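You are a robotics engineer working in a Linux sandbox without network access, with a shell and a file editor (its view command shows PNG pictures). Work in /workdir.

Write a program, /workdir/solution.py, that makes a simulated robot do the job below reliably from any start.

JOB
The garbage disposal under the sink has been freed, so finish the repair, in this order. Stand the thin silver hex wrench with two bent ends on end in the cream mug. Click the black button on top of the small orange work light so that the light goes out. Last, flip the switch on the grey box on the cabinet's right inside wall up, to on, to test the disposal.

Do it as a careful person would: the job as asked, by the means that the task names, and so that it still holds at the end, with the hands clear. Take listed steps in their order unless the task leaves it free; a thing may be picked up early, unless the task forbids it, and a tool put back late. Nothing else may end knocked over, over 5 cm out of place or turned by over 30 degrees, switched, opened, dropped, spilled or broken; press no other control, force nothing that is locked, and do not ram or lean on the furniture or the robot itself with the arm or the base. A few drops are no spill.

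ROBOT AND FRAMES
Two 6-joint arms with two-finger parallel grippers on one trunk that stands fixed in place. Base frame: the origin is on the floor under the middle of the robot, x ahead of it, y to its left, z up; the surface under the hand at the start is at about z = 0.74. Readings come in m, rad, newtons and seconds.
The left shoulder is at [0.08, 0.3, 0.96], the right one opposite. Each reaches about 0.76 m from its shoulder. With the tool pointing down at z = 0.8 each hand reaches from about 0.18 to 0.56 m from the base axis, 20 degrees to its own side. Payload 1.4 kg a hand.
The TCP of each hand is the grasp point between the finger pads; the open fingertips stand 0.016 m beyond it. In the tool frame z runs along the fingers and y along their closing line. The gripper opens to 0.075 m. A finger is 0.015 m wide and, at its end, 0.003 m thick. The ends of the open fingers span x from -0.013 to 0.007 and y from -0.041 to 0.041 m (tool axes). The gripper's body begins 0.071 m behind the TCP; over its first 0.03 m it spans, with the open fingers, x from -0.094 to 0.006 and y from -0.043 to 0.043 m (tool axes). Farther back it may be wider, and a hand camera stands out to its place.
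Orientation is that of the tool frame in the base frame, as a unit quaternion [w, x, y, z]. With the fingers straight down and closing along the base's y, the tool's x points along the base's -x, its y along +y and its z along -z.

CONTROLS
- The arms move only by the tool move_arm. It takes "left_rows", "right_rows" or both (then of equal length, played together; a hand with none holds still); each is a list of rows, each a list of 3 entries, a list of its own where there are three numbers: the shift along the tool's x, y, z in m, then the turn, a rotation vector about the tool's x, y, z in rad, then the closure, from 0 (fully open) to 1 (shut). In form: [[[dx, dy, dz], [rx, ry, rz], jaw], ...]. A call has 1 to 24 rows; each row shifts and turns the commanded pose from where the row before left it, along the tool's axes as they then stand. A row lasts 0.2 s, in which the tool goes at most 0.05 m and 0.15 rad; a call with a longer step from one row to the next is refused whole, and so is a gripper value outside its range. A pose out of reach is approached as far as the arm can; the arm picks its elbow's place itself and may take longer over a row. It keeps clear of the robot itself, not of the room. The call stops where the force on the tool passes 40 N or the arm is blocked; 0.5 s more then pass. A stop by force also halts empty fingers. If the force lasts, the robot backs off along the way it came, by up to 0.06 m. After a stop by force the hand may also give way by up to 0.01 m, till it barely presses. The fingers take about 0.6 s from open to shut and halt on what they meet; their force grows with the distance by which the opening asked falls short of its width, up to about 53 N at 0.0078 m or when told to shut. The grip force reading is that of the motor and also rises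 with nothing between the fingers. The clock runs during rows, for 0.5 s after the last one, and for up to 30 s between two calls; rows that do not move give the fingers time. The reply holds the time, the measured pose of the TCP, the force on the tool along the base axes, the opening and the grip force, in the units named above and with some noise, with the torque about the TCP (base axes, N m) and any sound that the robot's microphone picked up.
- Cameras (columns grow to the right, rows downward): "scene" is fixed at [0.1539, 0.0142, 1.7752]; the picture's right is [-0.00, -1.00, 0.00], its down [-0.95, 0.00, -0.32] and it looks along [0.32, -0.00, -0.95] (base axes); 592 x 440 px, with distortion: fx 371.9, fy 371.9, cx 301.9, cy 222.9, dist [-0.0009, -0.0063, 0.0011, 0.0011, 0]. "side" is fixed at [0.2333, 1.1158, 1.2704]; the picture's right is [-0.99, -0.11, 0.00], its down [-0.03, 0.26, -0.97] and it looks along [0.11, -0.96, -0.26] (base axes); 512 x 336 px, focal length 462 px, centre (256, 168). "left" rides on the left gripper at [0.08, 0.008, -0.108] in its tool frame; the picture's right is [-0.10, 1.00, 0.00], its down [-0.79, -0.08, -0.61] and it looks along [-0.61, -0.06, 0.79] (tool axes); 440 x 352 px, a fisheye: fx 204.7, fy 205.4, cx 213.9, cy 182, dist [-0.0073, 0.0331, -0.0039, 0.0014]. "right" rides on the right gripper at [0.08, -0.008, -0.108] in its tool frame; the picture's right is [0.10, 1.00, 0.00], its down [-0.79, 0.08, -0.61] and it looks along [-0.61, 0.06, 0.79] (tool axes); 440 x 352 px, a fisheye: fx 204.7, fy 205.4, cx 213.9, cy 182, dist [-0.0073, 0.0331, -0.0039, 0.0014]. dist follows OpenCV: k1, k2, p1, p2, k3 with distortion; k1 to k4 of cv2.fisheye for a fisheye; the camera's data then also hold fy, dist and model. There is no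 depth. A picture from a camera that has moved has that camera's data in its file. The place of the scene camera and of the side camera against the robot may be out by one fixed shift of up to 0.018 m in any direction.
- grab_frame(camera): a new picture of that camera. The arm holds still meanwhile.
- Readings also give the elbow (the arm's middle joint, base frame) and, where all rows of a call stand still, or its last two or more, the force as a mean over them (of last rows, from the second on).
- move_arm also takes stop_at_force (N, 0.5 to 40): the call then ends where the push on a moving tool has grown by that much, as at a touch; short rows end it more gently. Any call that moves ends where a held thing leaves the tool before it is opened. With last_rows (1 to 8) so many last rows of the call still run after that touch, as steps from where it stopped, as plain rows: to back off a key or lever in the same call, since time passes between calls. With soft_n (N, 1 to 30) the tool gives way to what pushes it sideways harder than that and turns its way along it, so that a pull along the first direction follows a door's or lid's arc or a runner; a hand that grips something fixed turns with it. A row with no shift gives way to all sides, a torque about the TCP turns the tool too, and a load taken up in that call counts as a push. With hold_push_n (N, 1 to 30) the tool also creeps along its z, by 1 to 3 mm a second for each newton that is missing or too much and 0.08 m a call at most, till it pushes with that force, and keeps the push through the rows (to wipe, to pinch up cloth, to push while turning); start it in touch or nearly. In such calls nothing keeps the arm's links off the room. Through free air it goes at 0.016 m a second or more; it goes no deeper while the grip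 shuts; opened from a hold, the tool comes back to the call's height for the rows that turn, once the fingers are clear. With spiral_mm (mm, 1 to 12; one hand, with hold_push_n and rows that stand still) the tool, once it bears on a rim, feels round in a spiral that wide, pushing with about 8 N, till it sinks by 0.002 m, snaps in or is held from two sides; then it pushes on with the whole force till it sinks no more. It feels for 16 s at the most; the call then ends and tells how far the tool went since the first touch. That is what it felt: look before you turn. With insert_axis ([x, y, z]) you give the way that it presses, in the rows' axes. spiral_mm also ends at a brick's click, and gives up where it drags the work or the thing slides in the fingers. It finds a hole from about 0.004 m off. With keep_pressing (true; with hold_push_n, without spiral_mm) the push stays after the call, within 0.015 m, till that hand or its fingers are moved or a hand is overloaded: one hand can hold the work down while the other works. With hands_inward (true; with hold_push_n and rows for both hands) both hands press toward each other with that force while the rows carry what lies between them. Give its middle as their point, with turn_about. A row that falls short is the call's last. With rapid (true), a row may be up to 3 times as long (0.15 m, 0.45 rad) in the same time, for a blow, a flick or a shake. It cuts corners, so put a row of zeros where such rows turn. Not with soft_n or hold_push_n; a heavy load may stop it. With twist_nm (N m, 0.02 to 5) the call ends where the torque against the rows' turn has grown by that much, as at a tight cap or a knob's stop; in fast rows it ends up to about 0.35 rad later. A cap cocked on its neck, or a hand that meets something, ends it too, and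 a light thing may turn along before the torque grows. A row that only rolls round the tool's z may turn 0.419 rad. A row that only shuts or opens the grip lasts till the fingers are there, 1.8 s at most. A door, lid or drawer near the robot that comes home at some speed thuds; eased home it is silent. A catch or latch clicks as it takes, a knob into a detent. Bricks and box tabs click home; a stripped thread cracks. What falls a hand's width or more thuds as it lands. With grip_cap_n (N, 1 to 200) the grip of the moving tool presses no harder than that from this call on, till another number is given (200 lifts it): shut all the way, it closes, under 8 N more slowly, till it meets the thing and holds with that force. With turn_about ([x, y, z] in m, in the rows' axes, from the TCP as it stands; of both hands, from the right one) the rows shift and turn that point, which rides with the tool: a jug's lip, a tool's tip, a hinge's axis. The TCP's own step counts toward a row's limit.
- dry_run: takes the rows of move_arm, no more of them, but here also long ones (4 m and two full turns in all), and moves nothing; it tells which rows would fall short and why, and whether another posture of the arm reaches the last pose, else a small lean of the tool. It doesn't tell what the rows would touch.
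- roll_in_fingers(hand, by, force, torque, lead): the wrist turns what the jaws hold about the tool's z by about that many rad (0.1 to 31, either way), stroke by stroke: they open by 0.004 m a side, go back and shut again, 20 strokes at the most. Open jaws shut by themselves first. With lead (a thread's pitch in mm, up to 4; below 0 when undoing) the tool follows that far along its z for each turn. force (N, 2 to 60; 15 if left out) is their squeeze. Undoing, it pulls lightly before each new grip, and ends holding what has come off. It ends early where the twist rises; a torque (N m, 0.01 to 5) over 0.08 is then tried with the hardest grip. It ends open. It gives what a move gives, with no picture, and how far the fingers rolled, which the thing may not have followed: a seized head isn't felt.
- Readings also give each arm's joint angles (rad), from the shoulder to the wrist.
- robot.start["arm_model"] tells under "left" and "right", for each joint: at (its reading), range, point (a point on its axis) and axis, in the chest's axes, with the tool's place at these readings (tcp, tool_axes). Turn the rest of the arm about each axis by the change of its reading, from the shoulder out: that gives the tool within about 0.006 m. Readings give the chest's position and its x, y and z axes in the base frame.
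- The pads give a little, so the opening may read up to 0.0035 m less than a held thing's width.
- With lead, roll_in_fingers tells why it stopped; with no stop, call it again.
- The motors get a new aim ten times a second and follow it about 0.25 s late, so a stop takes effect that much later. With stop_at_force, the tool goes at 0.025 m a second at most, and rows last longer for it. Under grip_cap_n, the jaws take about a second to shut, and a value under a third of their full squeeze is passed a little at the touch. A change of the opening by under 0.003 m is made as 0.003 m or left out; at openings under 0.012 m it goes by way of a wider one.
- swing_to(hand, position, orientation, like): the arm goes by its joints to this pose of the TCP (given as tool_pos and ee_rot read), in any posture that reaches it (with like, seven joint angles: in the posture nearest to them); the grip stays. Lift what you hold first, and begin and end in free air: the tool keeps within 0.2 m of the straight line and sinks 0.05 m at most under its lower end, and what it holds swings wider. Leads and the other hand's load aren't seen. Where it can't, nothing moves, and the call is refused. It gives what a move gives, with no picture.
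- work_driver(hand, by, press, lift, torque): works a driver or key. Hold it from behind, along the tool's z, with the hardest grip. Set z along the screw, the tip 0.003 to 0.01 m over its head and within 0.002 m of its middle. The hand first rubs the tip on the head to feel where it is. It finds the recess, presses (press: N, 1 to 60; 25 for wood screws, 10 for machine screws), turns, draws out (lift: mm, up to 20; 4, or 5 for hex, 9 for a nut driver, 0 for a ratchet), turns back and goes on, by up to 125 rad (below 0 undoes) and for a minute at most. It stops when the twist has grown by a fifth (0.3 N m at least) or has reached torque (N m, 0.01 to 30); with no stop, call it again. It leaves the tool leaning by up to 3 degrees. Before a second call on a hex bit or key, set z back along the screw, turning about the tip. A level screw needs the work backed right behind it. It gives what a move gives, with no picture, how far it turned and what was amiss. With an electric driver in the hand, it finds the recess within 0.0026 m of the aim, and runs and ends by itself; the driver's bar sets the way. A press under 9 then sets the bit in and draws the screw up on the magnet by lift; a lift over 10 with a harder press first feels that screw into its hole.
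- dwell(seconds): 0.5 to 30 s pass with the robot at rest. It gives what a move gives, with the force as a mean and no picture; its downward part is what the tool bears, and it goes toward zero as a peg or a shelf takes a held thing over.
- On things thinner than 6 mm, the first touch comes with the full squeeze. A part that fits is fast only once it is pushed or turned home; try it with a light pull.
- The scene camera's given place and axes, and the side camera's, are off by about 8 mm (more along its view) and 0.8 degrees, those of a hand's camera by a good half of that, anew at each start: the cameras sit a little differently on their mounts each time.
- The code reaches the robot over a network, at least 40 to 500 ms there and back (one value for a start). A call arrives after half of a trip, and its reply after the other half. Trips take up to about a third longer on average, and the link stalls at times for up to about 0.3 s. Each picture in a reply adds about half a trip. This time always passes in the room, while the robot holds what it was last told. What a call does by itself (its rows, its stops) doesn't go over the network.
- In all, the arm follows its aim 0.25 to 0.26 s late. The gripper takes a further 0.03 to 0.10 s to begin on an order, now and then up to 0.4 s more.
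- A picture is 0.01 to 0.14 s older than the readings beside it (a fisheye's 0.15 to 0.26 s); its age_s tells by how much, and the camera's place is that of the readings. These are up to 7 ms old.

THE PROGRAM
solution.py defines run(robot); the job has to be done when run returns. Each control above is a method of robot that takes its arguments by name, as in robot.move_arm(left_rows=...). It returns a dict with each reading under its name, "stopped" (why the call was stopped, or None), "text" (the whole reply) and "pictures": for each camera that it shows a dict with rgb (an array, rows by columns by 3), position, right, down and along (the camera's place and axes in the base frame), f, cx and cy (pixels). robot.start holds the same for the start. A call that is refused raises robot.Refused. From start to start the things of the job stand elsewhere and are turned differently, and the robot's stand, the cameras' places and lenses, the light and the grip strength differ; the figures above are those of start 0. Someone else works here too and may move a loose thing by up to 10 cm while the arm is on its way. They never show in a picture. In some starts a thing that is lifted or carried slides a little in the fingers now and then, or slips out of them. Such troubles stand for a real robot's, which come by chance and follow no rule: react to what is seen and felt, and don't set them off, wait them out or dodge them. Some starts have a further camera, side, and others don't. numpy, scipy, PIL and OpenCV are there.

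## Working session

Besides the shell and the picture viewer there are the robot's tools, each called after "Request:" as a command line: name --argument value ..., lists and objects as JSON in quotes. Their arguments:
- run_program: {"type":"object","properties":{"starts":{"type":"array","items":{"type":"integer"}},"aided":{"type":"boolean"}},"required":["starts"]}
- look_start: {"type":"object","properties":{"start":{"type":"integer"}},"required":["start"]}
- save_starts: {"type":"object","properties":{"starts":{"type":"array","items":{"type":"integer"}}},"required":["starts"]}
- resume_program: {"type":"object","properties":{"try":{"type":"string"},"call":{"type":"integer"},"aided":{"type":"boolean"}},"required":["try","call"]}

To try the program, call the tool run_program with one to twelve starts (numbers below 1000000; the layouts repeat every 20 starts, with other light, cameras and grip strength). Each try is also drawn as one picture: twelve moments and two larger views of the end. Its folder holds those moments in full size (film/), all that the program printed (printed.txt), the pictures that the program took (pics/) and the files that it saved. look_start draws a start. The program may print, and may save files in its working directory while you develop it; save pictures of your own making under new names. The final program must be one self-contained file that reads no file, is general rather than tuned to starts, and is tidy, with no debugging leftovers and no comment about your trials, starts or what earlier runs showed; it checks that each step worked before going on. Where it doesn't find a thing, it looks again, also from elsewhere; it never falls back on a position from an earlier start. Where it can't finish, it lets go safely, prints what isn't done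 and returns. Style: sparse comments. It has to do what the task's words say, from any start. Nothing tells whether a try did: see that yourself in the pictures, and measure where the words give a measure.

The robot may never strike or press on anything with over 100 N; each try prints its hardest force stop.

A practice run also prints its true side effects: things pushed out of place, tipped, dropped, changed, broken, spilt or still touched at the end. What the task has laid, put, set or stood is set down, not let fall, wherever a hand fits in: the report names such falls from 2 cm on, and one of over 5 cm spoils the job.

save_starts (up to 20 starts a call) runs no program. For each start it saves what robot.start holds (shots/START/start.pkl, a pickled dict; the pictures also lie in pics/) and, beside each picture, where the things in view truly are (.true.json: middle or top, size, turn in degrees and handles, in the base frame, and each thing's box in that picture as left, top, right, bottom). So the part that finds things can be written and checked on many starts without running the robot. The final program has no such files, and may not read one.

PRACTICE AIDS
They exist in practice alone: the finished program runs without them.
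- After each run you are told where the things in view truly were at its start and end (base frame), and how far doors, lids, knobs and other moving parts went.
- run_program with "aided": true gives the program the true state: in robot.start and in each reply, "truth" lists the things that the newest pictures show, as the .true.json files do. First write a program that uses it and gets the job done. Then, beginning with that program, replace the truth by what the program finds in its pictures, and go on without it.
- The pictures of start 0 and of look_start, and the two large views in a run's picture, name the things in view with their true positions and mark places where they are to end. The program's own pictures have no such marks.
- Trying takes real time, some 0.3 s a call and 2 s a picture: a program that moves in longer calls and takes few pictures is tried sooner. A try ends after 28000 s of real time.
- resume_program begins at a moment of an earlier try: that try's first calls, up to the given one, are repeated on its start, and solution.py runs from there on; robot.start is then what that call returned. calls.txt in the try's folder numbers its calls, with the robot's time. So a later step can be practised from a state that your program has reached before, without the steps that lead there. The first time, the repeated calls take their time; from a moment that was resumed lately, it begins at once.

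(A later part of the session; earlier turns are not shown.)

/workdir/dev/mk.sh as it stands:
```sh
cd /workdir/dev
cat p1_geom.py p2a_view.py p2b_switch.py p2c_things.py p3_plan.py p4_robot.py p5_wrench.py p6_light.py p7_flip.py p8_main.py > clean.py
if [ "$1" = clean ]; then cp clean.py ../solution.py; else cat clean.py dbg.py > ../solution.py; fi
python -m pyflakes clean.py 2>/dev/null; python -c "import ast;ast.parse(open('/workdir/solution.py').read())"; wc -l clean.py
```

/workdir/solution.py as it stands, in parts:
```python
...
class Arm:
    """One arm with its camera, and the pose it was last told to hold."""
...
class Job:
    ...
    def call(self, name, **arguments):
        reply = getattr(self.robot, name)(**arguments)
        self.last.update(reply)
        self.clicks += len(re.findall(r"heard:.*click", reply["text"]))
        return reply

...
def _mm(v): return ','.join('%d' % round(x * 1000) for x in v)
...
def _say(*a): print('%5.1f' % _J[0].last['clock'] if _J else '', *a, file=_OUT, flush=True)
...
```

Request:
run_program --starts '[4180,7361,9542,12723,15904,19085,22266,25447,28628,31809,34998,38179]'

```text
start 4180: the program ran to its end; ended at 219 s after 115 calls; force stops 1, the hardest at 42 N; side effects: none; picture: runs/029_start4180/film.png
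truly, at the start (base frame, m): offset hex wrench middle [0.297, 0.125, 0.743], turned -40.0 degrees; mug middle [0.327, -0.141, 0.787], turned 176.0 degrees; work light button middle [0.378, 0.25, 0.825], slid to -0.0 (shut 0.0, open 0.003); disposal switch middle [0.717, -0.039, 1.034], turned to -25.0 degrees (shut -25.0, open 25.0); work light middle [0.378, 0.25, 0.781], turned -90.0 degrees; radish end middle [0.495, -0.27, 0.751], turned 25.0 degrees; radish end middle [0.483, -0.225, 0.75], turned -5.0 degrees; water pump pliers middle [0.493, 0.179, 0.748], turned -82.0 degrees; radish end middle [0.495, -0.18, 0.751], turned -35.0 degrees; adjustable spanner middle [0.42, 0.48, 0.748], turned -90.0 degrees; tongs middle [0.595, -0.276, 0.755], turned -90.0 degrees; flat screwdriver middle [0.593, 0.21, 0.755], turned -96.0 degrees; right cabinet door middle [0.607, -0.328, 1.047], turned to 177.0 degrees (shut 0.0, open 178.0); scrubbing brush middle [0.472, -0.54, 0.782], turned -5.0 degrees; carrot end middle [0.513, -0.067, 0.755], turned -90.0 degrees; scrap bowl middle [0.513, -0.05, 0.774], turned -90.0 degrees
truly, at the end (base frame, m): offset hex wrench middle [0.361, -0.151, 0.801], turned -65.0 degrees; mug middle [0.327, -0.141, 0.787], turned 176.0 degrees; work light button middle [0.378, 0.25, 0.825], slid to -0.0 (shut 0.0, open 0.003); disposal switch middle [0.717, -0.039, 1.046], turned to 25.0 degrees (shut -25.0, open 25.0); adjustable spanner middle [0.42, 0.48, 0.748], turned -90.0 degrees; scrubbing brush middle [0.472, -0.54, 0.782], turned -5.0 degrees; work light middle [0.378, 0.25, 0.781], turned -90.0 degrees; sponge middle [0.45, 0.655, 0.756]; right cabinet door middle [0.607, -0.328, 1.047], turned to 177.0 degrees (shut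 0.0, open 178.0); radish end middle [0.495, -0.27, 0.751], turned 25.0 degrees
truly, parts that move: work light button slides from 0 (shut) to 3 (open) mm: -0 at the start, -0 to 1.9 on the way, -0 at the end; disposal switch turns from -25 (shut) to 25 (open) degrees: -25 at the start, -25 to 25 on the way, 25 at the end; right cabinet door turns from 0 (shut) to 178 (open) degrees: 177 at the start, 177 to 177 on the way, 177 at the end; tank temperature dial turns from -70 (shut) to 70 (open) degrees: 0 at the start, 0 to 0 on the way, 0 at the end

start 7361: the program ran to its end; ended at 275 s after 142 calls; force stops 0; side effects: none; picture: runs/029_start7361/film.png
truly, at the start (base frame, m): offset hex wrench middle [0.497, -0.179, 0.743], turned -143.0 degrees; mug middle [0.594, -0.28, 0.787], turned -69.0 degrees; work light button middle [0.387, 0.086, 0.825], slid to -0.0 (shut 0.0, open 0.003); disposal switch middle [0.818, 0.197, 1.034], turned to -25.0 degrees (shut -25.0, open 25.0); adjustable spanner middle [0.24, 0.354, 0.748], turned -45.0 degrees; flat screwdriver middle [0.568, 0.21, 0.755], turned -51.0 degrees; work light middle [0.387, 0.086, 0.781], turned -45.0 degrees; water pump pliers middle [0.519, 0.117, 0.748], turned -37.0 degrees; carrot end middle [0.679, -0.035, 0.755], turned 35.0 degrees; scrap bowl middle [0.695, -0.03, 0.774], turned -45.0 degrees; carrot end middle [0.707, -0.042, 0.755], turned -45.0 degrees; radish end middle [0.774, -0.135, 0.751], turned 10.0 degrees; carrot end middle [0.699, -0.014, 0.755], turned -5.0 degrees; radish end middle [0.798, -0.175, 0.75], turned 40.0 degrees
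truly, at the end (base frame, m): offset hex wrench middle [0.61, -0.258, 0.803], turned -17.0 degrees; mug middle [0.594, -0.28, 0.787], turned -69.0 degrees; work light button middle [0.387, 0.086, 0.825], slid to -0.0 (shut 0.0, open 0.003); disposal switch middle [0.818, 0.197, 1.046], turned to 25.0 degrees (shut -25.0, open 25.0); sponge middle [0.138, 0.499, 0.756]; adjustable spanner middle [0.24, 0.354, 0.748], turned -45.0 degrees; dish cloth middle [0.046, 0.68, 0.741], its own corners [[-0.135, 0.682, 0.741], [0.037, 0.505, 0.741], [0.218, 0.676, 0.741], [0.047, 0.854, 0.742]], 100% lying open; green cleaner bottle middle [0.387, 0.818, 0.878], turned -173.0 degrees
truly, parts that move: work light button slides from 0 (shut) to 3 (open) mm: -0 at the start, -0 to 2.5 on the way, -0 at the end; disposal switch turns from -25 (shut) to 25 (open) degrees: -25 at the start, -25 to 25 on the way, 25 at the end; right cabinet door turns from 0 (shut) to 178 (open) degrees: 177 at the start, 177 to 177 on the way, 177 at the end; tank temperature dial turns from -70 (shut) to 70 (open) degrees: 0 at the start, 0 to 0 on the way, 0 at the end

start 9542: the program ran to its end; ended at 189 s after 95 calls; force stops 0; side effects: none; picture: runs/029_start9542/film.png
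truly, at the start (base frame, m): offset hex wrench middle [0.38, -0.022, 0.743], turned -166.0 degrees; mug middle [0.364, -0.269, 0.787], turned 165.0 degrees; work light button middle [0.418, 0.2, 0.825], slid to -0.0 (shut 0.0, open 0.003); disposal switch middle [0.767, -0.089, 1.034], turned to -25.0 degrees (shut -25.0, open 25.0); work light middle [0.418, 0.2, 0.781], turned -90.0 degrees; radish end middle [0.523, -0.275, 0.75], turned -5.0 degrees; adjustable spanner middle [0.47, 0.43, 0.748], turned -90.0 degrees; radish end middle [0.535, -0.32, 0.751], turned 25.0 degrees; radish end middle [0.535, -0.23, 0.751], turned -35.0 degrees; water pump pliers middle [0.533, 0.129, 0.748], turned -82.0 degrees; carrot end middle [0.553, -0.117, 0.755], turned -90.0 degrees; tongs middle [0.635, -0.326, 0.755], turned -90.0 degrees; scrap bowl middle [0.553, -0.1, 0.774], turned -90.0 degrees; carrot end middle [0.538, -0.091, 0.755], turned -10.0 degrees; flat screwdriver middle [0.633, 0.16, 0.755], turned -96.0 degrees; carrot end middle [0.568, -0.092, 0.755], turned -50.0 degrees
truly, at the end (base frame, m): offset hex wrench middle [0.388, -0.28, 0.797], turned -73.0 degrees; mug middle [0.364, -0.269, 0.787], turned 165.0 degrees; work light button middle [0.418, 0.2, 0.825], slid to -0.0 (shut 0.0, open 0.003); disposal switch middle [0.767, -0.089, 1.046], turned to 25.0 degrees (shut -25.0, open 25.0); adjustable spanner middle [0.47, 0.43, 0.748], turned -90.0 degrees; scrubbing brush middle [0.522, -0.59, 0.782], turned -5.0 degrees; sponge middle [0.5, 0.605, 0.756]; work light middle [0.418, 0.2, 0.781], turned -90.0 degrees
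truly, parts that move: work light button slides from 0 (shut) to 3 (open) mm: -0 at the start, -0 to 1.5 on the way, -0 at the end; disposal switch turns from -25 (shut) to 25 (open) degrees: -25 at the start, -25 to 25 on the way, 25 at the end; right cabinet door turns from 0 (shut) to 178 (open) degrees: 177 at the start, 177 to 177 on the way, 177 at the end; tank temperature dial turns from -70 (shut) to 70 (open) degrees: 0 at the start, 0 to 0 on the way, 0 at the end

start 12723: the program ran to its end; ended at 195 s after 102 calls; force stops 1, the hardest at 40 N; side effects: none; picture: runs/029_start12723/film.png
truly, at the start (base frame, m): offset hex wrench middle [0.343, 0.034, 0.743], turned 96.0 degrees; mug middle [0.262, -0.186, 0.787], turned 48.0 degrees; work light button middle [0.385, 0.141, 0.825], slid to -0.0 (shut 0.0, open 0.003); disposal switch middle [0.767, -0.089, 1.034], turned to -25.0 degrees (shut -25.0, open 25.0); radish end middle [0.49, -0.334, 0.75], turned -5.0 degrees; radish end middle [0.502, -0.289, 0.751], turned -35.0 degrees; radish end middle [0.502, -0.379, 0.751], turned 25.0 degrees; adjustable spanner middle [0.47, 0.43, 0.748], turned -90.0 degrees; work light middle [0.385, 0.141, 0.781], turned -90.0 degrees; carrot end middle [0.52, -0.176, 0.755], turned -90.0 degrees; scrap bowl middle [0.52, -0.159, 0.774], turned -90.0 degrees; carrot end middle [0.505, -0.15, 0.755], turned -10.0 degrees; carrot end middle [0.535, -0.151, 0.755], turned -50.0 degrees; tongs middle [0.603, -0.385, 0.755], turned -90.0 degrees; water pump pliers middle [0.5, 0.07, 0.748], turned -82.0 degrees; flat screwdriver middle [0.6, 0.101, 0.755], turned -96.0 degrees
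truly, at the end (base frame, m): offset hex wrench middle [0.259, -0.211, 0.799], turned 86.0 degrees; mug middle [0.262, -0.186, 0.787], turned 48.0 degrees; work light button middle [0.385, 0.141, 0.825], slid to -0.0 (shut 0.0, open 0.003); disposal switch middle [0.767, -0.089, 1.046], turned to 25.0 degrees (shut -25.0, open 25.0); adjustable spanner middle [0.47, 0.43, 0.748], turned -90.0 degrees; scrubbing brush middle [0.522, -0.59, 0.782], turned -5.0 degrees; radish end middle [0.502, -0.379, 0.751], turned 25.0 degrees; radish end middle [0.49, -0.334, 0.75], turned -5.0 degrees; sponge middle [0.5, 0.605, 0.756]; radish end middle [0.502, -0.289, 0.751], turned -35.0 degrees; right cabinet door middle [0.657, -0.378, 1.047], turned to 177.0 degrees (shut 0.0, open 178.0); work light middle [0.385, 0.141, 0.781], turned -90.0 degrees
truly, parts that move: work light button slides from 0 (shut) to 3 (open) mm: -0 at the start, -0 to 2.6 on the way, -0 at the end; disposal switch turns from -25 (shut) to 25 (open) degrees: -25 at the start, -25 to 25 on the way, 25 at the end; right cabinet door turns from 0 (shut) to 178 (open) degrees: 177 at the start, 177 to 177 on the way, 177 at the end; tank temperature dial turns from -70 (shut) to 70 (open) degrees: 0 at the start, 0 to 0 on the way, 0 at the end

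start 15904: the program ran to its end; ended at 197 s after 103 calls; force stops 0; side effects: none; picture: runs/029_start15904/film.png
truly, at the start (base frame, m): offset hex wrench middle [0.284, -0.027, 0.743], turned -95.0 degrees; mug middle [0.58, -0.163, 0.787], turned -60.0 degrees; work light button middle [0.247, 0.177, 0.825], slid to -0.0 (shut 0.0, open 0.003); disposal switch middle [0.747, 0.268, 1.034], turned to -25.0 degrees (shut -25.0, open 25.0); flat screwdriver middle [0.428, 0.301, 0.755], turned -51.0 degrees; water pump pliers middle [0.379, 0.208, 0.748], turned -37.0 degrees; work light middle [0.247, 0.177, 0.781], turned -45.0 degrees; adjustable spanner middle [0.17, 0.424, 0.748], turned -45.0 degrees; carrot end middle [0.559, 0.077, 0.755], turned -5.0 degrees; scrap bowl middle [0.555, 0.06, 0.774], turned -45.0 degrees; carrot end middle [0.539, 0.056, 0.755], turned 35.0 degrees; carrot end middle [0.567, 0.048, 0.755], turned -45.0 degrees; radish end middle [0.658, -0.085, 0.75], turned 40.0 degrees; radish end middle [0.634, -0.045, 0.751], turned 10.0 degrees; radish end middle [0.698, -0.108, 0.751], turned 70.0 degrees; sponge middle [0.067, 0.569, 0.756]
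truly, at the end (base frame, m): offset hex wrench middle [0.573, -0.137, 0.797], turned -152.0 degrees; mug middle [0.58, -0.163, 0.787], turned -60.0 degrees; work light button middle [0.247, 0.177, 0.825], slid to -0.0 (shut 0.0, open 0.003); disposal switch middle [0.747, 0.268, 1.046], turned to 25.0 degrees (shut -25.0, open 25.0); adjustable spanner middle [0.17, 0.424, 0.748], turned -45.0 degrees; flat screwdriver middle [0.428, 0.301, 0.755], turned -51.0 degrees; work light middle [0.247, 0.177, 0.781], turned -45.0 degrees; water pump pliers middle [0.379, 0.208, 0.748], turned -37.0 degrees; white bottle cap middle [0.316, 0.889, 1.009], turned -173.0 degrees
truly, parts that move: work light button slides from 0 (shut) to 3 (open) mm: -0 at the start, -0 to 1.4 on the way, -0 at the end; disposal switch turns from -25 (shut) to 25 (open) degrees: -25 at the start, -25 to 25 on the way, 25 at the end; right cabinet door turns from 0 (shut) to 178 (open) degrees: 177 at the start, 177 to 177 on the way, 177 at the end; tank temperature dial turns from -70 (shut) to 70 (open) degrees: 0 at the start, 0 to 0 on the way, 0 at the end

start 19085: the program ran to its end; ended at 179 s after 91 calls; force stops 1, the hardest at 40 N; side effects: none; picture: runs/029_start19085/film.png
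truly, at the start (base frame, m): offset hex wrench middle [0.345, 0.192, 0.743], turned 52.0 degrees; mug middle [0.403, -0.083, 0.787], turned 162.0 degrees; work light button middle [0.435, 0.312, 0.825], slid to -0.0 (shut 0.0, open 0.003); disposal switch middle [0.817, 0.061, 1.034], turned to -25.0 degrees (shut -25.0, open 25.0); work light middle [0.435, 0.312, 0.781], turned -90.0 degrees; water pump pliers middle [0.55, 0.241, 0.748], turned -82.0 degrees; radish end middle [0.552, -0.208, 0.751], turned 25.0 degrees; radish end middle [0.54, -0.163, 0.75], turned -5.0 degrees; scrubbing brush middle [0.572, -0.44, 0.782], turned -5.0 degrees; radish end middle [0.552, -0.118, 0.751], turned -35.0 degrees; flat screwdriver middle [0.65, 0.272, 0.755], turned -96.0 degrees; tongs middle [0.653, -0.214, 0.755], turned -90.0 degrees; adjustable spanner middle [0.52, 0.58, 0.748], turned -90.0 degrees; carrot end middle [0.555, 0.021, 0.755], turned -10.0 degrees; scrap bowl middle [0.57, 0.012, 0.774], turned -90.0 degrees; right cabinet door middle [0.707, -0.228, 1.047], turned to 177.0 degrees (shut 0.0, open 178.0)
truly, at the end (base frame, m): offset hex wrench middle [0.434, -0.095, 0.8], turned 124.0 degrees; mug middle [0.403, -0.084, 0.787], turned 162.0 degrees; work light button middle [0.435, 0.312, 0.825], slid to -0.0 (shut 0.0, open 0.003); disposal switch middle [0.817, 0.061, 1.046], turned to 25.0 degrees (shut -25.0, open 25.0); work light middle [0.435, 0.312, 0.781], turned -90.0 degrees; scrubbing brush middle [0.572, -0.44, 0.782], turned -5.0 degrees; adjustable spanner middle [0.52, 0.58, 0.748], turned -90.0 degrees
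truly, parts that move: work light button slides from 0 (shut) to 3 (open) mm: -0 at the start, -0 to 2.5 on the way, -0 at the end; disposal switch turns from -25 (shut) to 25 (open) degrees: -25 at the start, -25 to 25 on the way, 25 at the end; right cabinet door turns from 0 (shut) to 178 (open) degrees: 177 at the start, 177 to 177 on the way, 177 at the end

start 22266: the program ran to its end; ended at 286 s after 144 calls; force stops 0; side effects: none; picture: runs/029_start22266/film.png
truly, at the start (base frame, m): offset hex wrench middle [0.281, -0.033, 0.743], turned 77.0 degrees; mug middle [0.254, -0.189, 0.787], turned -166.0 degrees; work light button middle [0.301, 0.2, 0.825], slid to -0.0 (shut 0.0, open 0.003); disposal switch middle [0.717, -0.089, 1.034], turned to -25.0 degrees (shut -25.0, open 25.0); radish end middle [0.418, -0.32, 0.751], turned 25.0 degrees; radish end middle [0.406, -0.275, 0.75], turned -5.0 degrees; radish end middle [0.418, -0.23, 0.751], turned -35.0 degrees; work light middle [0.301, 0.2, 0.781], turned -90.0 degrees; tongs middle [0.519, -0.326, 0.755], turned -90.0 degrees; adjustable spanner middle [0.42, 0.43, 0.748], turned -90.0 degrees; water pump pliers middle [0.416, 0.129, 0.748], turned -82.0 degrees; flat screwdriver middle [0.516, 0.16, 0.755], turned -96.0 degrees; carrot end middle [0.436, -0.117, 0.755], turned -90.0 degrees; scrap bowl middle [0.436, -0.1, 0.774], turned -90.0 degrees; carrot end middle [0.421, -0.091, 0.755], turned -10.0 degrees; carrot end middle [0.451, -0.092, 0.755], turned -50.0 degrees
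truly, at the end (base frame, m): offset hex wrench middle [0.279, -0.195, 0.799], turned -84.0 degrees; mug middle [0.254, -0.189, 0.787], turned -166.0 degrees; work light button middle [0.301, 0.2, 0.825], slid to -0.0 (shut 0.0, open 0.003); disposal switch middle [0.717, -0.089, 1.046], turned to 24.8 degrees (shut -25.0, open 25.0); adjustable spanner middle [0.42, 0.43, 0.748], turned -90.0 degrees; scrubbing brush middle [0.472, -0.59, 0.782], turned -5.0 degrees; sponge middle [0.45, 0.605, 0.756]; radish end middle [0.418, -0.32, 0.751], turned 25.0 degrees; work light middle [0.301, 0.2, 0.781], turned -90.0 degrees; right cabinet door middle [0.607, -0.378, 1.047], turned to 177.0 degrees (shut 0.0, open 178.0); radish end middle [0.406, -0.275, 0.75], turned -5.0 degrees; radish end middle [0.418, -0.23, 0.751], turned -35.0 degrees; tongs middle [0.519, -0.326, 0.755], turned -90.0 degrees
truly, parts that move: work light button slides from 0 (shut) to 3 (open) mm: -0 at the start, -0 to 2.1 on the way, -0 at the end; disposal switch turns from -25 (shut) to 25 (open) degrees: -25 at the start, -25 to 24.8 on the way, 24.8 at the end; right cabinet door turns from 0 (shut) to 178 (open) degrees: 177 at the start, 177 to 177 on the way, 177 at the end; tank temperature dial turns from -70 (shut) to 70 (open) degrees: 0 at the start, 0 to 0 on the way, 0 at the end

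start 25447: the program ran to its end; ended at 174 s after 85 calls; force stops 0; side effects: none; picture: runs/029_start25447/film.png
truly, at the start (base frame, m): offset hex wrench middle [0.362, 0.195, 0.743], turned 152.0 degrees; mug middle [0.356, -0.116, 0.787], turned 65.0 degrees; work light button middle [0.385, 0.31, 0.825], slid to -0.0 (shut 0.0, open 0.003); disposal switch middle [0.767, -0.039, 1.034], turned to -25.0 degrees (shut -25.0, open 25.0); work light middle [0.385, 0.31, 0.781], turned -90.0 degrees; water pump pliers middle [0.5, 0.239, 0.748], turned -82.0 degrees; radish end middle [0.502, -0.21, 0.751], turned 25.0 degrees; radish end middle [0.49, -0.165, 0.75], turned -5.0 degrees; adjustable spanner middle [0.47, 0.48, 0.748], turned -90.0 degrees; flat screwdriver middle [0.6, 0.27, 0.755], turned -96.0 degrees; radish end middle [0.502, -0.12, 0.751], turned -35.0 degrees; tongs middle [0.603, -0.216, 0.755], turned -90.0 degrees; scrubbing brush middle [0.522, -0.54, 0.782], turned -5.0 degrees; right cabinet door middle [0.657, -0.328, 1.047], turned to 177.0 degrees (shut 0.0, open 178.0); carrot end middle [0.505, 0.019, 0.755], turned -10.0 degrees; scrap bowl middle [0.52, 0.01, 0.774], turned -90.0 degrees
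truly, at the end (base frame, m): offset hex wrench middle [0.36, -0.132, 0.797], turned 119.0 degrees; mug middle [0.356, -0.116, 0.787], turned 65.0 degrees; work light button middle [0.385, 0.31, 0.825], slid to -0.0 (shut 0.0, open 0.003); disposal switch middle [0.767, -0.039, 1.046], turned to 25.0 degrees (shut -25.0, open 25.0); work light middle [0.385, 0.31, 0.781], turned -90.0 degrees; adjustable spanner middle [0.47, 0.48, 0.748], turned -90.0 degrees; scrubbing brush middle [0.522, -0.54, 0.782], turned -5.0 degrees; sponge middle [0.5, 0.655, 0.756]; water pump pliers middle [0.5, 0.239, 0.748], turned -82.0 degrees
truly, parts that move: work light button slides from 0 (shut) to 3 (open) mm: -0 at the start, -0 to 2.2 on the way, -0 at the end; disposal switch turns from -25 (shut) to 25 (open) degrees: -25 at the start, -25 to 25 on the way, 25 at the end; right cabinet door turns from 0 (shut) to 178 (open) degrees: 177 at the start, 177 to 177 on the way, 177 at the end; tank temperature dial turns from -70 (shut) to 70 (open) degrees: 0 at the start, 0 to 0 on the way, 0 at the end

start 28628: the program ran to its end; ended at 168 s after 89 calls; force stops 0; side effects: none; picture: runs/029_start28628/film.png
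truly, at the start (base frame, m): offset hex wrench middle [0.316, -0.013, 0.743], turned -180.0 degrees; mug middle [0.364, -0.142, 0.787], turned 63.0 degrees; work light button middle [0.413, 0.2, 0.825], slid to -0.0 (shut 0.0, open 0.003); disposal switch middle [0.767, -0.089, 1.034], turned to -25.0 degrees (shut -25.0, open 25.0); work light middle [0.413, 0.2, 0.781], turned -90.0 degrees; radish end middle [0.518, -0.275, 0.75], turned -5.0 degrees; radish end middle [0.53, -0.32, 0.751], turned 25.0 degrees; adjustable spanner middle [0.47, 0.43, 0.748], turned -90.0 degrees; radish end middle [0.53, -0.23, 0.751], turned -35.0 degrees; water pump pliers middle [0.528, 0.129, 0.748], turned -82.0 degrees; carrot end middle [0.548, -0.117, 0.755], turned -90.0 degrees; tongs middle [0.63, -0.326, 0.755], turned -90.0 degrees; scrap bowl middle [0.548, -0.1, 0.774], turned -90.0 degrees; carrot end middle [0.533, -0.091, 0.755], turned -10.0 degrees; carrot end middle [0.563, -0.092, 0.755], turned -50.0 degrees; flat screwdriver middle [0.628, 0.16, 0.755], turned -96.0 degrees
truly, at the end (base frame, m): offset hex wrench middle [0.369, -0.162, 0.798], turned 121.0 degrees; mug middle [0.364, -0.142, 0.787], turned 63.0 degrees; work light button middle [0.413, 0.2, 0.825], slid to -0.0 (shut 0.0, open 0.003); disposal switch middle [0.767, -0.089, 1.046], turned to 25.0 degrees (shut -25.0, open 25.0); adjustable spanner middle [0.47, 0.43, 0.748], turned -90.0 degrees; scrubbing brush middle [0.522, -0.59, 0.782], turned -5.0 degrees; sponge middle [0.5, 0.605, 0.756]; work light middle [0.413, 0.2, 0.781], turned -90.0 degrees; right cabinet door middle [0.657, -0.378, 1.047], turned to 177.0 degrees (shut 0.0, open 178.0); radish end middle [0.53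, -0.32, 0.751], turned 25.0 degrees
truly, parts that move: work light button slides from 0 (shut) to 3 (open) mm: -0 at the start, -0 to 1.9 on the way, -0 at the end; disposal switch turns from -25 (shut) to 25 (open) degrees: -25 at the start, -25 to 25 on the way, 25 at the end; right cabinet door turns from 0 (shut) to 178 (open) degrees: 177 at the start, 177 to 177 on the way, 177 at the end; tank temperature dial turns from -70 (shut) to 70 (open) degrees: 0 at the start, 0 to 0 on the way, 0 at the end

start 31809: the program ran to its end; ended at 208 s after 84 calls; force stops 1, the hardest at 40 N; side effects: none; picture: runs/029_start31809/film.png
truly, at the start (base frame, m): offset hex wrench middle [0.324, -0.075, 0.743], turned -46.0 degrees; mug middle [0.541, -0.272, 0.787], turned 166.0 degrees; work light button middle [0.313, 0.101, 0.825], slid to -0.0 (shut 0.0, open 0.003); disposal switch middle [0.818, 0.197, 1.034], turned to -25.0 degrees (shut -25.0, open 25.0); flat screwdriver middle [0.494, 0.225, 0.755], turned -51.0 degrees; adjustable spanner middle [0.24, 0.354, 0.748], turned -45.0 degrees; water pump pliers middle [0.445, 0.132, 0.748], turned -37.0 degrees; work light middle [0.313, 0.101, 0.781], turned -45.0 degrees; sponge middle [0.138, 0.499, 0.756]; carrot end middle [0.604, -0.02, 0.755], turned 35.0 degrees; radish end middle [0.7, -0.12, 0.751], turned 10.0 degrees; scrap bowl middle [0.621, -0.016, 0.774], turned -45.0 degrees; radish end middle [0.723, -0.161, 0.75], turned 40.0 degrees; carrot end middle [0.633, -0.028, 0.755], turned -45.0 degrees; carrot end middle [0.625, 0.001, 0.755], turned -5.0 degrees; radish end middle [0.764, -0.184, 0.751], turned 70.0 degrees
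truly, at the end (base frame, m): offset hex wrench middle [0.565, -0.27, 0.797], turned -1.0 degrees; mug middle [0.541, -0.272, 0.787], turned 166.0 degrees; work light button middle [0.313, 0.101, 0.825], slid to -0.0 (shut 0.0, open 0.003); disposal switch middle [0.818, 0.197, 1.046], turned to 25.0 degrees (shut -25.0, open 25.0); sponge middle [0.138, 0.499, 0.756]; adjustable spanner middle [0.24, 0.354, 0.748], turned -45.0 degrees; white bottle cap middle [0.387, 0.818, 1.009], turned -173.0 degrees; dish cloth middle [0.046, 0.68, 0.741], its own corners [[-0.135, 0.682, 0.741], [0.037, 0.505, 0.741], [0.218, 0.676, 0.741], [0.047, 0.854, 0.742]], 100% lying open; green cleaner bottle middle [0.387, 0.818, 0.878], turned -173.0 degrees; flat screwdriver middle [0.494, 0.225, 0.755], turned -51.0 degrees
truly, parts that move: work light button slides from 0 (shut) to 3 (open) mm: -0 at the start, -0 to 2.8 on the way, -0 at the end; disposal switch turns from -25 (shut) to 25 (open) degrees: -25 at the start, -25 to 25 on the way, 25 at the end; right cabinet door turns from 0 (shut) to 178 (open) degrees: 177 at the start, 177 to 177 on the way, 177 at the end; tank temperature dial turns from -70 (shut) to 70 (open) degrees: 0 at the start, 0 to 0 on the way, 0 at the end

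start 34998: the program ran to its end; ended at 331 s after 149 calls; force stops 0; side effects: none; picture: runs/029_start34998/film.png
truly, at the start (base frame, m): offset hex wrench middle [0.31, 0.007, 0.743], turned 137.0 degrees; mug middle [0.337, -0.181, 0.787], turned -70.0 degrees; work light button middle [0.435, 0.117, 0.825], slid to -0.0 (shut 0.0, open 0.003); disposal switch middle [0.817, -0.139, 1.034], turned to -25.0 degrees (shut -25.0, open 25.0); adjustable spanner middle [0.52, 0.38, 0.748], turned -90.0 degrees; radish end middle [0.54, -0.358, 0.75], turned -5.0 degrees; radish end middle [0.552, -0.313, 0.751], turned -35.0 degrees; work light middle [0.435, 0.117, 0.781], turned -90.0 degrees; radish end middle [0.552, -0.403, 0.751], turned 25.0 degrees; carrot end middle [0.57, -0.2, 0.755], turned -90.0 degrees; scrap bowl middle [0.57, -0.183, 0.774], turned -90.0 degrees; carrot end middle [0.555, -0.174, 0.755], turned -10.0 degrees; carrot end middle [0.585, -0.175, 0.755], turned -50.0 degrees; tongs middle [0.653, -0.409, 0.755], turned -90.0 degrees; water pump pliers middle [0.55, 0.046, 0.748], turned -82.0 degrees; sponge middle [0.55, 0.555, 0.756]
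truly, at the end (base frame, m): offset hex wrench middle [0.34, -0.168, 0.797], turned 110.0 degrees; mug middle [0.337, -0.181, 0.787], turned -70.0 degrees; work light button middle [0.435, 0.117, 0.825], slid to -0.0 (shut 0.0, open 0.003); disposal switch middle [0.817, -0.139, 1.046], turned to 25.0 degrees (shut -25.0, open 25.0); adjustable spanner middle [0.52, 0.38, 0.748], turned -90.0 degrees; radish end middle [0.552, -0.403, 0.751], turned 25.0 degrees; radish end middle [0.54, -0.358, 0.75], turned -5.0 degrees
truly, parts that move: work light button slides from 0 (shut) to 3 (open) mm: -0 at the start, -0 to 2.1 on the way, -0 at the end; disposal switch turns from -25 (shut) to 25 (open) degrees: -25 at the start, -25 to 25 on the way, 25 at the end; right cabinet door turns from 0 (shut) to 178 (open) degrees: 177 at the start, 177 to 177 on the way, 177 at the end; tank temperature dial turns from -70 (shut) to 70 (open) degrees: 0 at the start, 0 to 0 on the way, 0 at the end

start 38179: the program ran to its end; ended at 174 s after 86 calls; force stops 0; side effects: none; picture: runs/029_start38179/film.png
truly, at the start (base frame, m): offset hex wrench middle [0.344, -0.074, 0.743], turned -170.0 degrees; mug middle [0.549, -0.145, 0.787], turned 87.0 degrees; work light button middle [0.312, 0.162, 0.825], slid to -0.0 (shut 0.0, open 0.003); disposal switch middle [0.747, 0.268, 1.034], turned to -25.0 degrees (shut -25.0, open 25.0); flat screwdriver middle [0.492, 0.286, 0.755], turned -51.0 degrees; water pump pliers middle [0.443, 0.193, 0.748], turned -37.0 degrees; work light middle [0.312, 0.162, 0.781], turned -45.0 degrees; adjustable spanner middle [0.17, 0.424, 0.748], turned -45.0 degrees; carrot end middle [0.624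, 0.062, 0.755], turned -5.0 degrees; carrot end middle [0.603, 0.041, 0.755], turned 35.0 degrees; scrap bowl middle [0.619, 0.045, 0.774], turned -45.0 degrees; carrot end middle [0.631, 0.033, 0.755], turned -45.0 degrees; radish end middle [0.722, -0.1, 0.75], turned 40.0 degrees; radish end middle [0.699, -0.059, 0.751], turned 10.0 degrees; radish end middle [0.762, -0.123, 0.751], turned 70.0 degrees; sponge middle [0.067, 0.569, 0.756]
truly, at the end (base frame, m): offset hex wrench middle [0.558, -0.153, 0.799], turned -169.0 degrees; mug middle [0.549, -0.146, 0.787], turned 87.0 degrees; work light button middle [0.312, 0.162, 0.825], slid to -0.0 (shut 0.0, open 0.003); disposal switch middle [0.747, 0.268, 1.046], turned to 25.0 degrees (shut -25.0, open 25.0); adjustable spanner middle [0.17, 0.424, 0.748], turned -45.0 degrees; sponge middle [0.067, 0.569, 0.756]; work light middle [0.312, 0.162, 0.781], turned -45.0 degrees; flat screwdriver middle [0.492, 0.286, 0.755], turned -51.0 degrees; white bottle cap middle [0.316, 0.889, 1.009], turned -173.0 degrees
truly, parts that move: work light button slides from 0 (shut) to 3 (open) mm: -0 at the start, -0 to 2.1 on the way, -0 at the end; disposal switch turns from -25 (shut) to 25 (open) degrees: -25 at the start, -25 to 25 on the way, 25 at the end; right cabinet door turns from 0 (shut) to 178 (open) degrees: 177 at the start, 177 to 177 on the way, 177 at the end; tank temperature dial turns from -70 (shut) to 70 (open) degrees: 0 at the start, 0 to 0 on the way, 0 at the end
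```

```bash
cd /workdir/dev; cat > rep2.sh <<'E'
# rep2.sh runprefix : only the unusual
for d in $(ls -d /workdir/runs/$1_start* | sort -V); do echo -n "$(basename $d | cut -c10-): "; grep -E "STOP|MOVED|ASTRAY|SHORT|!!|heard|dimming|lever_is|new_in|resting|Trace|Error|push_up|hover_over_mug|lower_into|grip 0.000 -> 0.00[3-9]" $d/dbg.txt | sed -E 's/ [0-9.]+s$//; s/^ *[0-9.]+ +(-- )?//; s/STOP move_arm stopped in row [0-9]+ \((left|right) hand\)://; s/the arm was blocked.*/BL/; s/the force on the tool passed its limit at ([0-9]+).*/F\1/; s/push_up force ([0-9]+) ->.*,(-?[0-9]+) bend.*/P\1:\2/; s/heard: //; s/#[0-9]+ //; s/lever_is_up hand/up/; s/new_in_mouth/mouth/; s/hover_over_mug \[.*/hov/; s/lower_into_mug/low/; s/grip 0.000 -> /g/; s/resting_place/REST/' | cut -c1-60 | tr '\n' '|'; echo; done
E
bash rep2.sh 029; grep -E "choose|find_wrench|sink|measure|resting" ../runs/029_start22266/dbg.txt | cut -c1-130
```

```text
4180: g0.0059|hov|low True|mouth 0.383|click|dimming 0.0144| BL|P10:-6| BL|P13:-7| BL|P16:-9| F42|click|P19:15|up 0.6067|
7361: g0.0059|REST 460,-150,743 120|mouth 0.011|g0.0059|hov|low True|mouth 0.425|click|dimming 0.0141|click|P10:21|up 0.6153|
9542: g0.0057|hov|low True|mouth 0.355|click|dimming 0.0137| BL|click|P10:17|up 0.6453|
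12723: g0.0059|hov|low True|mouth 0.337|click|dimming 0.0137| F40|P10:-2| BL|click|P13:15|up 0.6247|
15904: g0.0059|hov|low True|mouth 0.468|click|dimming 0.0137| BL|P10:-10| BL|click|P13:17|up 0.6352|
19085: g0.0058|hov|low True|mouth 0.497|click|dimming 0.0140| F40|click|P10:21|up 0.5619|
22266: g0.0057|REST 260,-25,743 240|mouth 0.012|g0.0057|hov|low True|mouth 0.406|click|dimming 0.0135|click|P10:162|up 0.6658|
25447: g0.0057|hov|low True|mouth 0.332|click|dimming 0.0137| BL|click|P10:17|up 0.6116|
28628: g0.0057|hov|low True|mouth 0.471|click|dimming 0.0141|click|P10:99|up 0.6582|
31809: g0.0060|hov|low True|mouth 0.356|click|dimming 0.0121| F40|click|P10:35|up 0.6313|
34998: g0.0058|hover_over_mug |REST 310,125,743 270|mouth 0.006|g0.0058|hov|low True|mouth 0.639|click|dimming 0.0132| BL|click|P10:5|up 0.6616|
38179: g0.0059|hov|low True|mouth 0.354|click|dimming 0.0150| BL|click|P10:14|up 0.6183|
 14.4 #4 find_wrench 0.59 at 271,-30,743 off   yaw 78 tw 1 20.7s
 14.4 -- choose right end 258 angle 10 reach 56 0.4s
 35.8 #5 find_wrench hand 0.82 at 271,-33,736 off 1,-4,-7  yaw 78 tw 1 3.6s
 35.8 -- choose right end 258 angle 10 reach 56 0.1s
 43.1 #6 find_wrench hand 0.74 at 277,-36,748 off 6,-3,5  yaw 78 tw 1 6.9s
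 43.1 -- choose right end 258 angle 10 reach 56 0.3s
 63.4 -- sink left 1,1,-1 F [ 0.5 -1.1  5.6] 52.9s
 68.5 -- resting_place 260,-25,743 240 8.9s
 93.7 -- sink left 0,0,5 F [-4.4 -3.9  5. ] 68.0s
104.0 #10 find_wrench 0.60 at 252,-19,743 off   yaw 60 tw 1 8.2s
104.0 -- choose left end 240 angle 14 reach 88 0.7s
122.3 #11 find_wrench hand 0.86 at 254,-25,750 off 2,-6,7  yaw 54 tw 1 5.6s
122.3 -- choose left end 234 angle 14 reach 88 0.0s
128.2 #12 find_wrench hand 0.83 at 256,-24,748 off 2,1,5  yaw 54 tw 1 14.9s
128.2 -- choose left end 234 angle 14 reach 88 0.1s
143.0 -- sink left 1,-2,0 F [ 0.5 -1.   5.7] 35.6s
146.2 #13 measure hand 0.57 [0.244 0.088 3.142 0.   ] -> [ 0.224  0.088  3.176 -0.003] 
158.8 #14 measure hand 0.69 [ 0.224  0.088  3.176 -0.003] -> [ 0.269  0.087  3.181 -0.024] 
163.8 #16 measure hand 0.67 [ 0.269  0.087  3.181 -0.024] -> [ 0.269  0.087  3.181 -0.024] 
170.8 #18 measure hand 0.66 [ 0.269  0.087  3.181 -0.024] -> [ 0.269  0.087  3.181 -0.024] 
185.6 -- sink left 1,-2,-4 F [ 0.9 -1.9  2.3] 30.8s
226.5 -- sink left 0,0,-4 F [-0.2  0.1  5. ] 21.8s
```

View /workdir/runs/029_start22266/film.png

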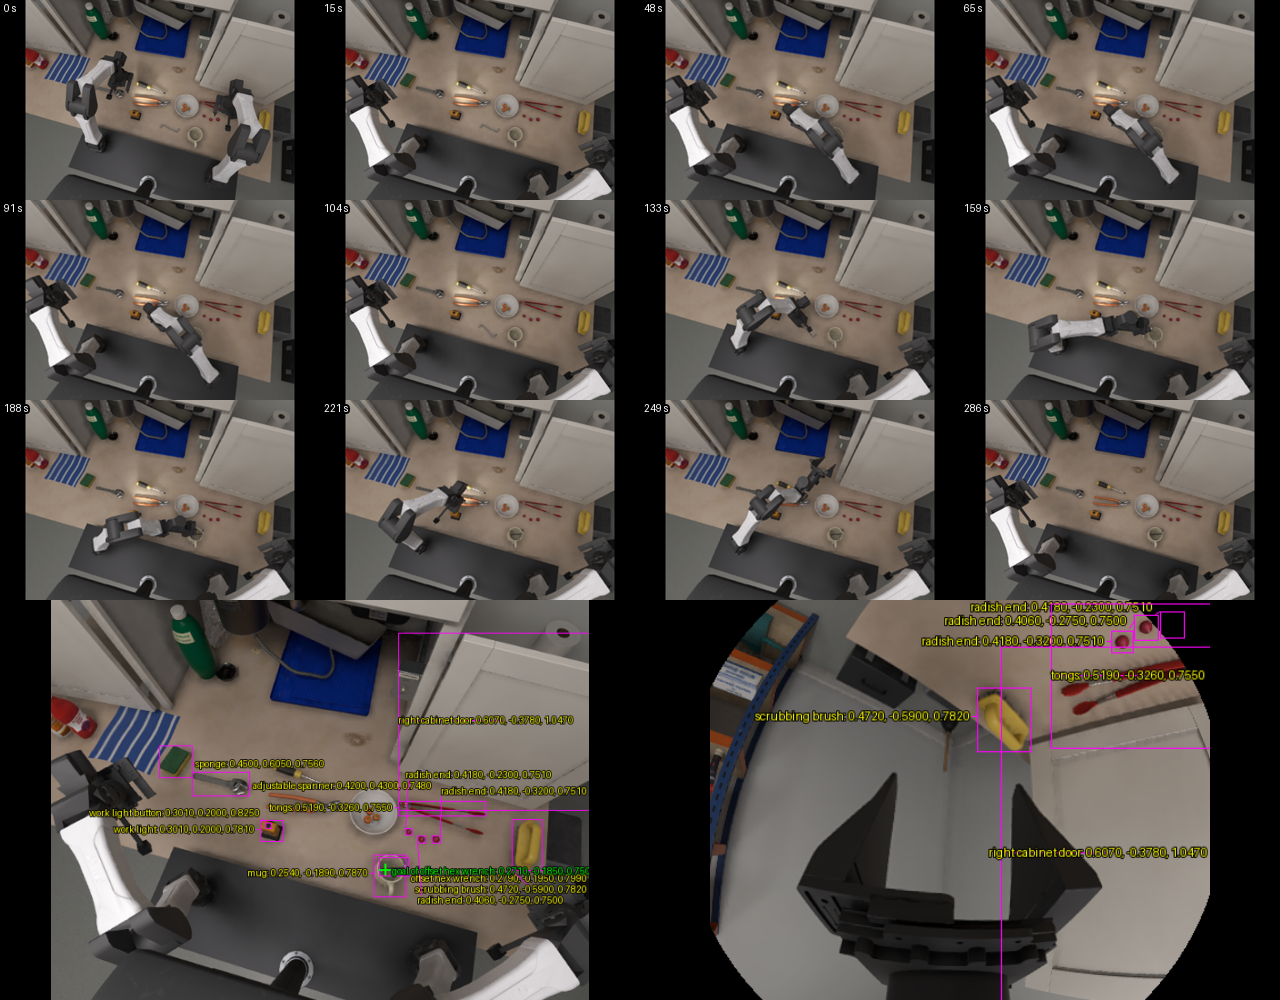

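```bash
cd /workdir/dev && cat > slip.py <<'F'

_play = Arm.play
_SL = dict(n=0, done=False)
def _splay(self, poses, opening=None, pace=0.049):
    """Drop the wrench part of the way along the first carry."""
    if self.held and not _SL['done'] and len(poses) > 4:
        _SL['done'] = True
        part = np.random.default_rng(int(1e5 * abs(self.job.cabinets[0][0][1]))).uniform(0.1, 1.0)
        k = max(1, min(len(poses) - 1, int(part * len(poses))))
        _play(self, poses[:k], opening, pace)
        z = [0, 0, 0]
        self.job.call('move_arm', **{self.hand + '_rows': [[z, z, 0.75]] * 3 + [[z, z, 1.0]] * 2})
        _say('FAKE drop %.2f at' % part, _mm(self.p))
        return _play(self, poses[k:], opening, pace)
    return _play(self, poses, opening, pace)
Arm.play = _splay
F
bash mk.sh; cat slip.py >> ../solution.py
```

```text
1710 clean.py
```

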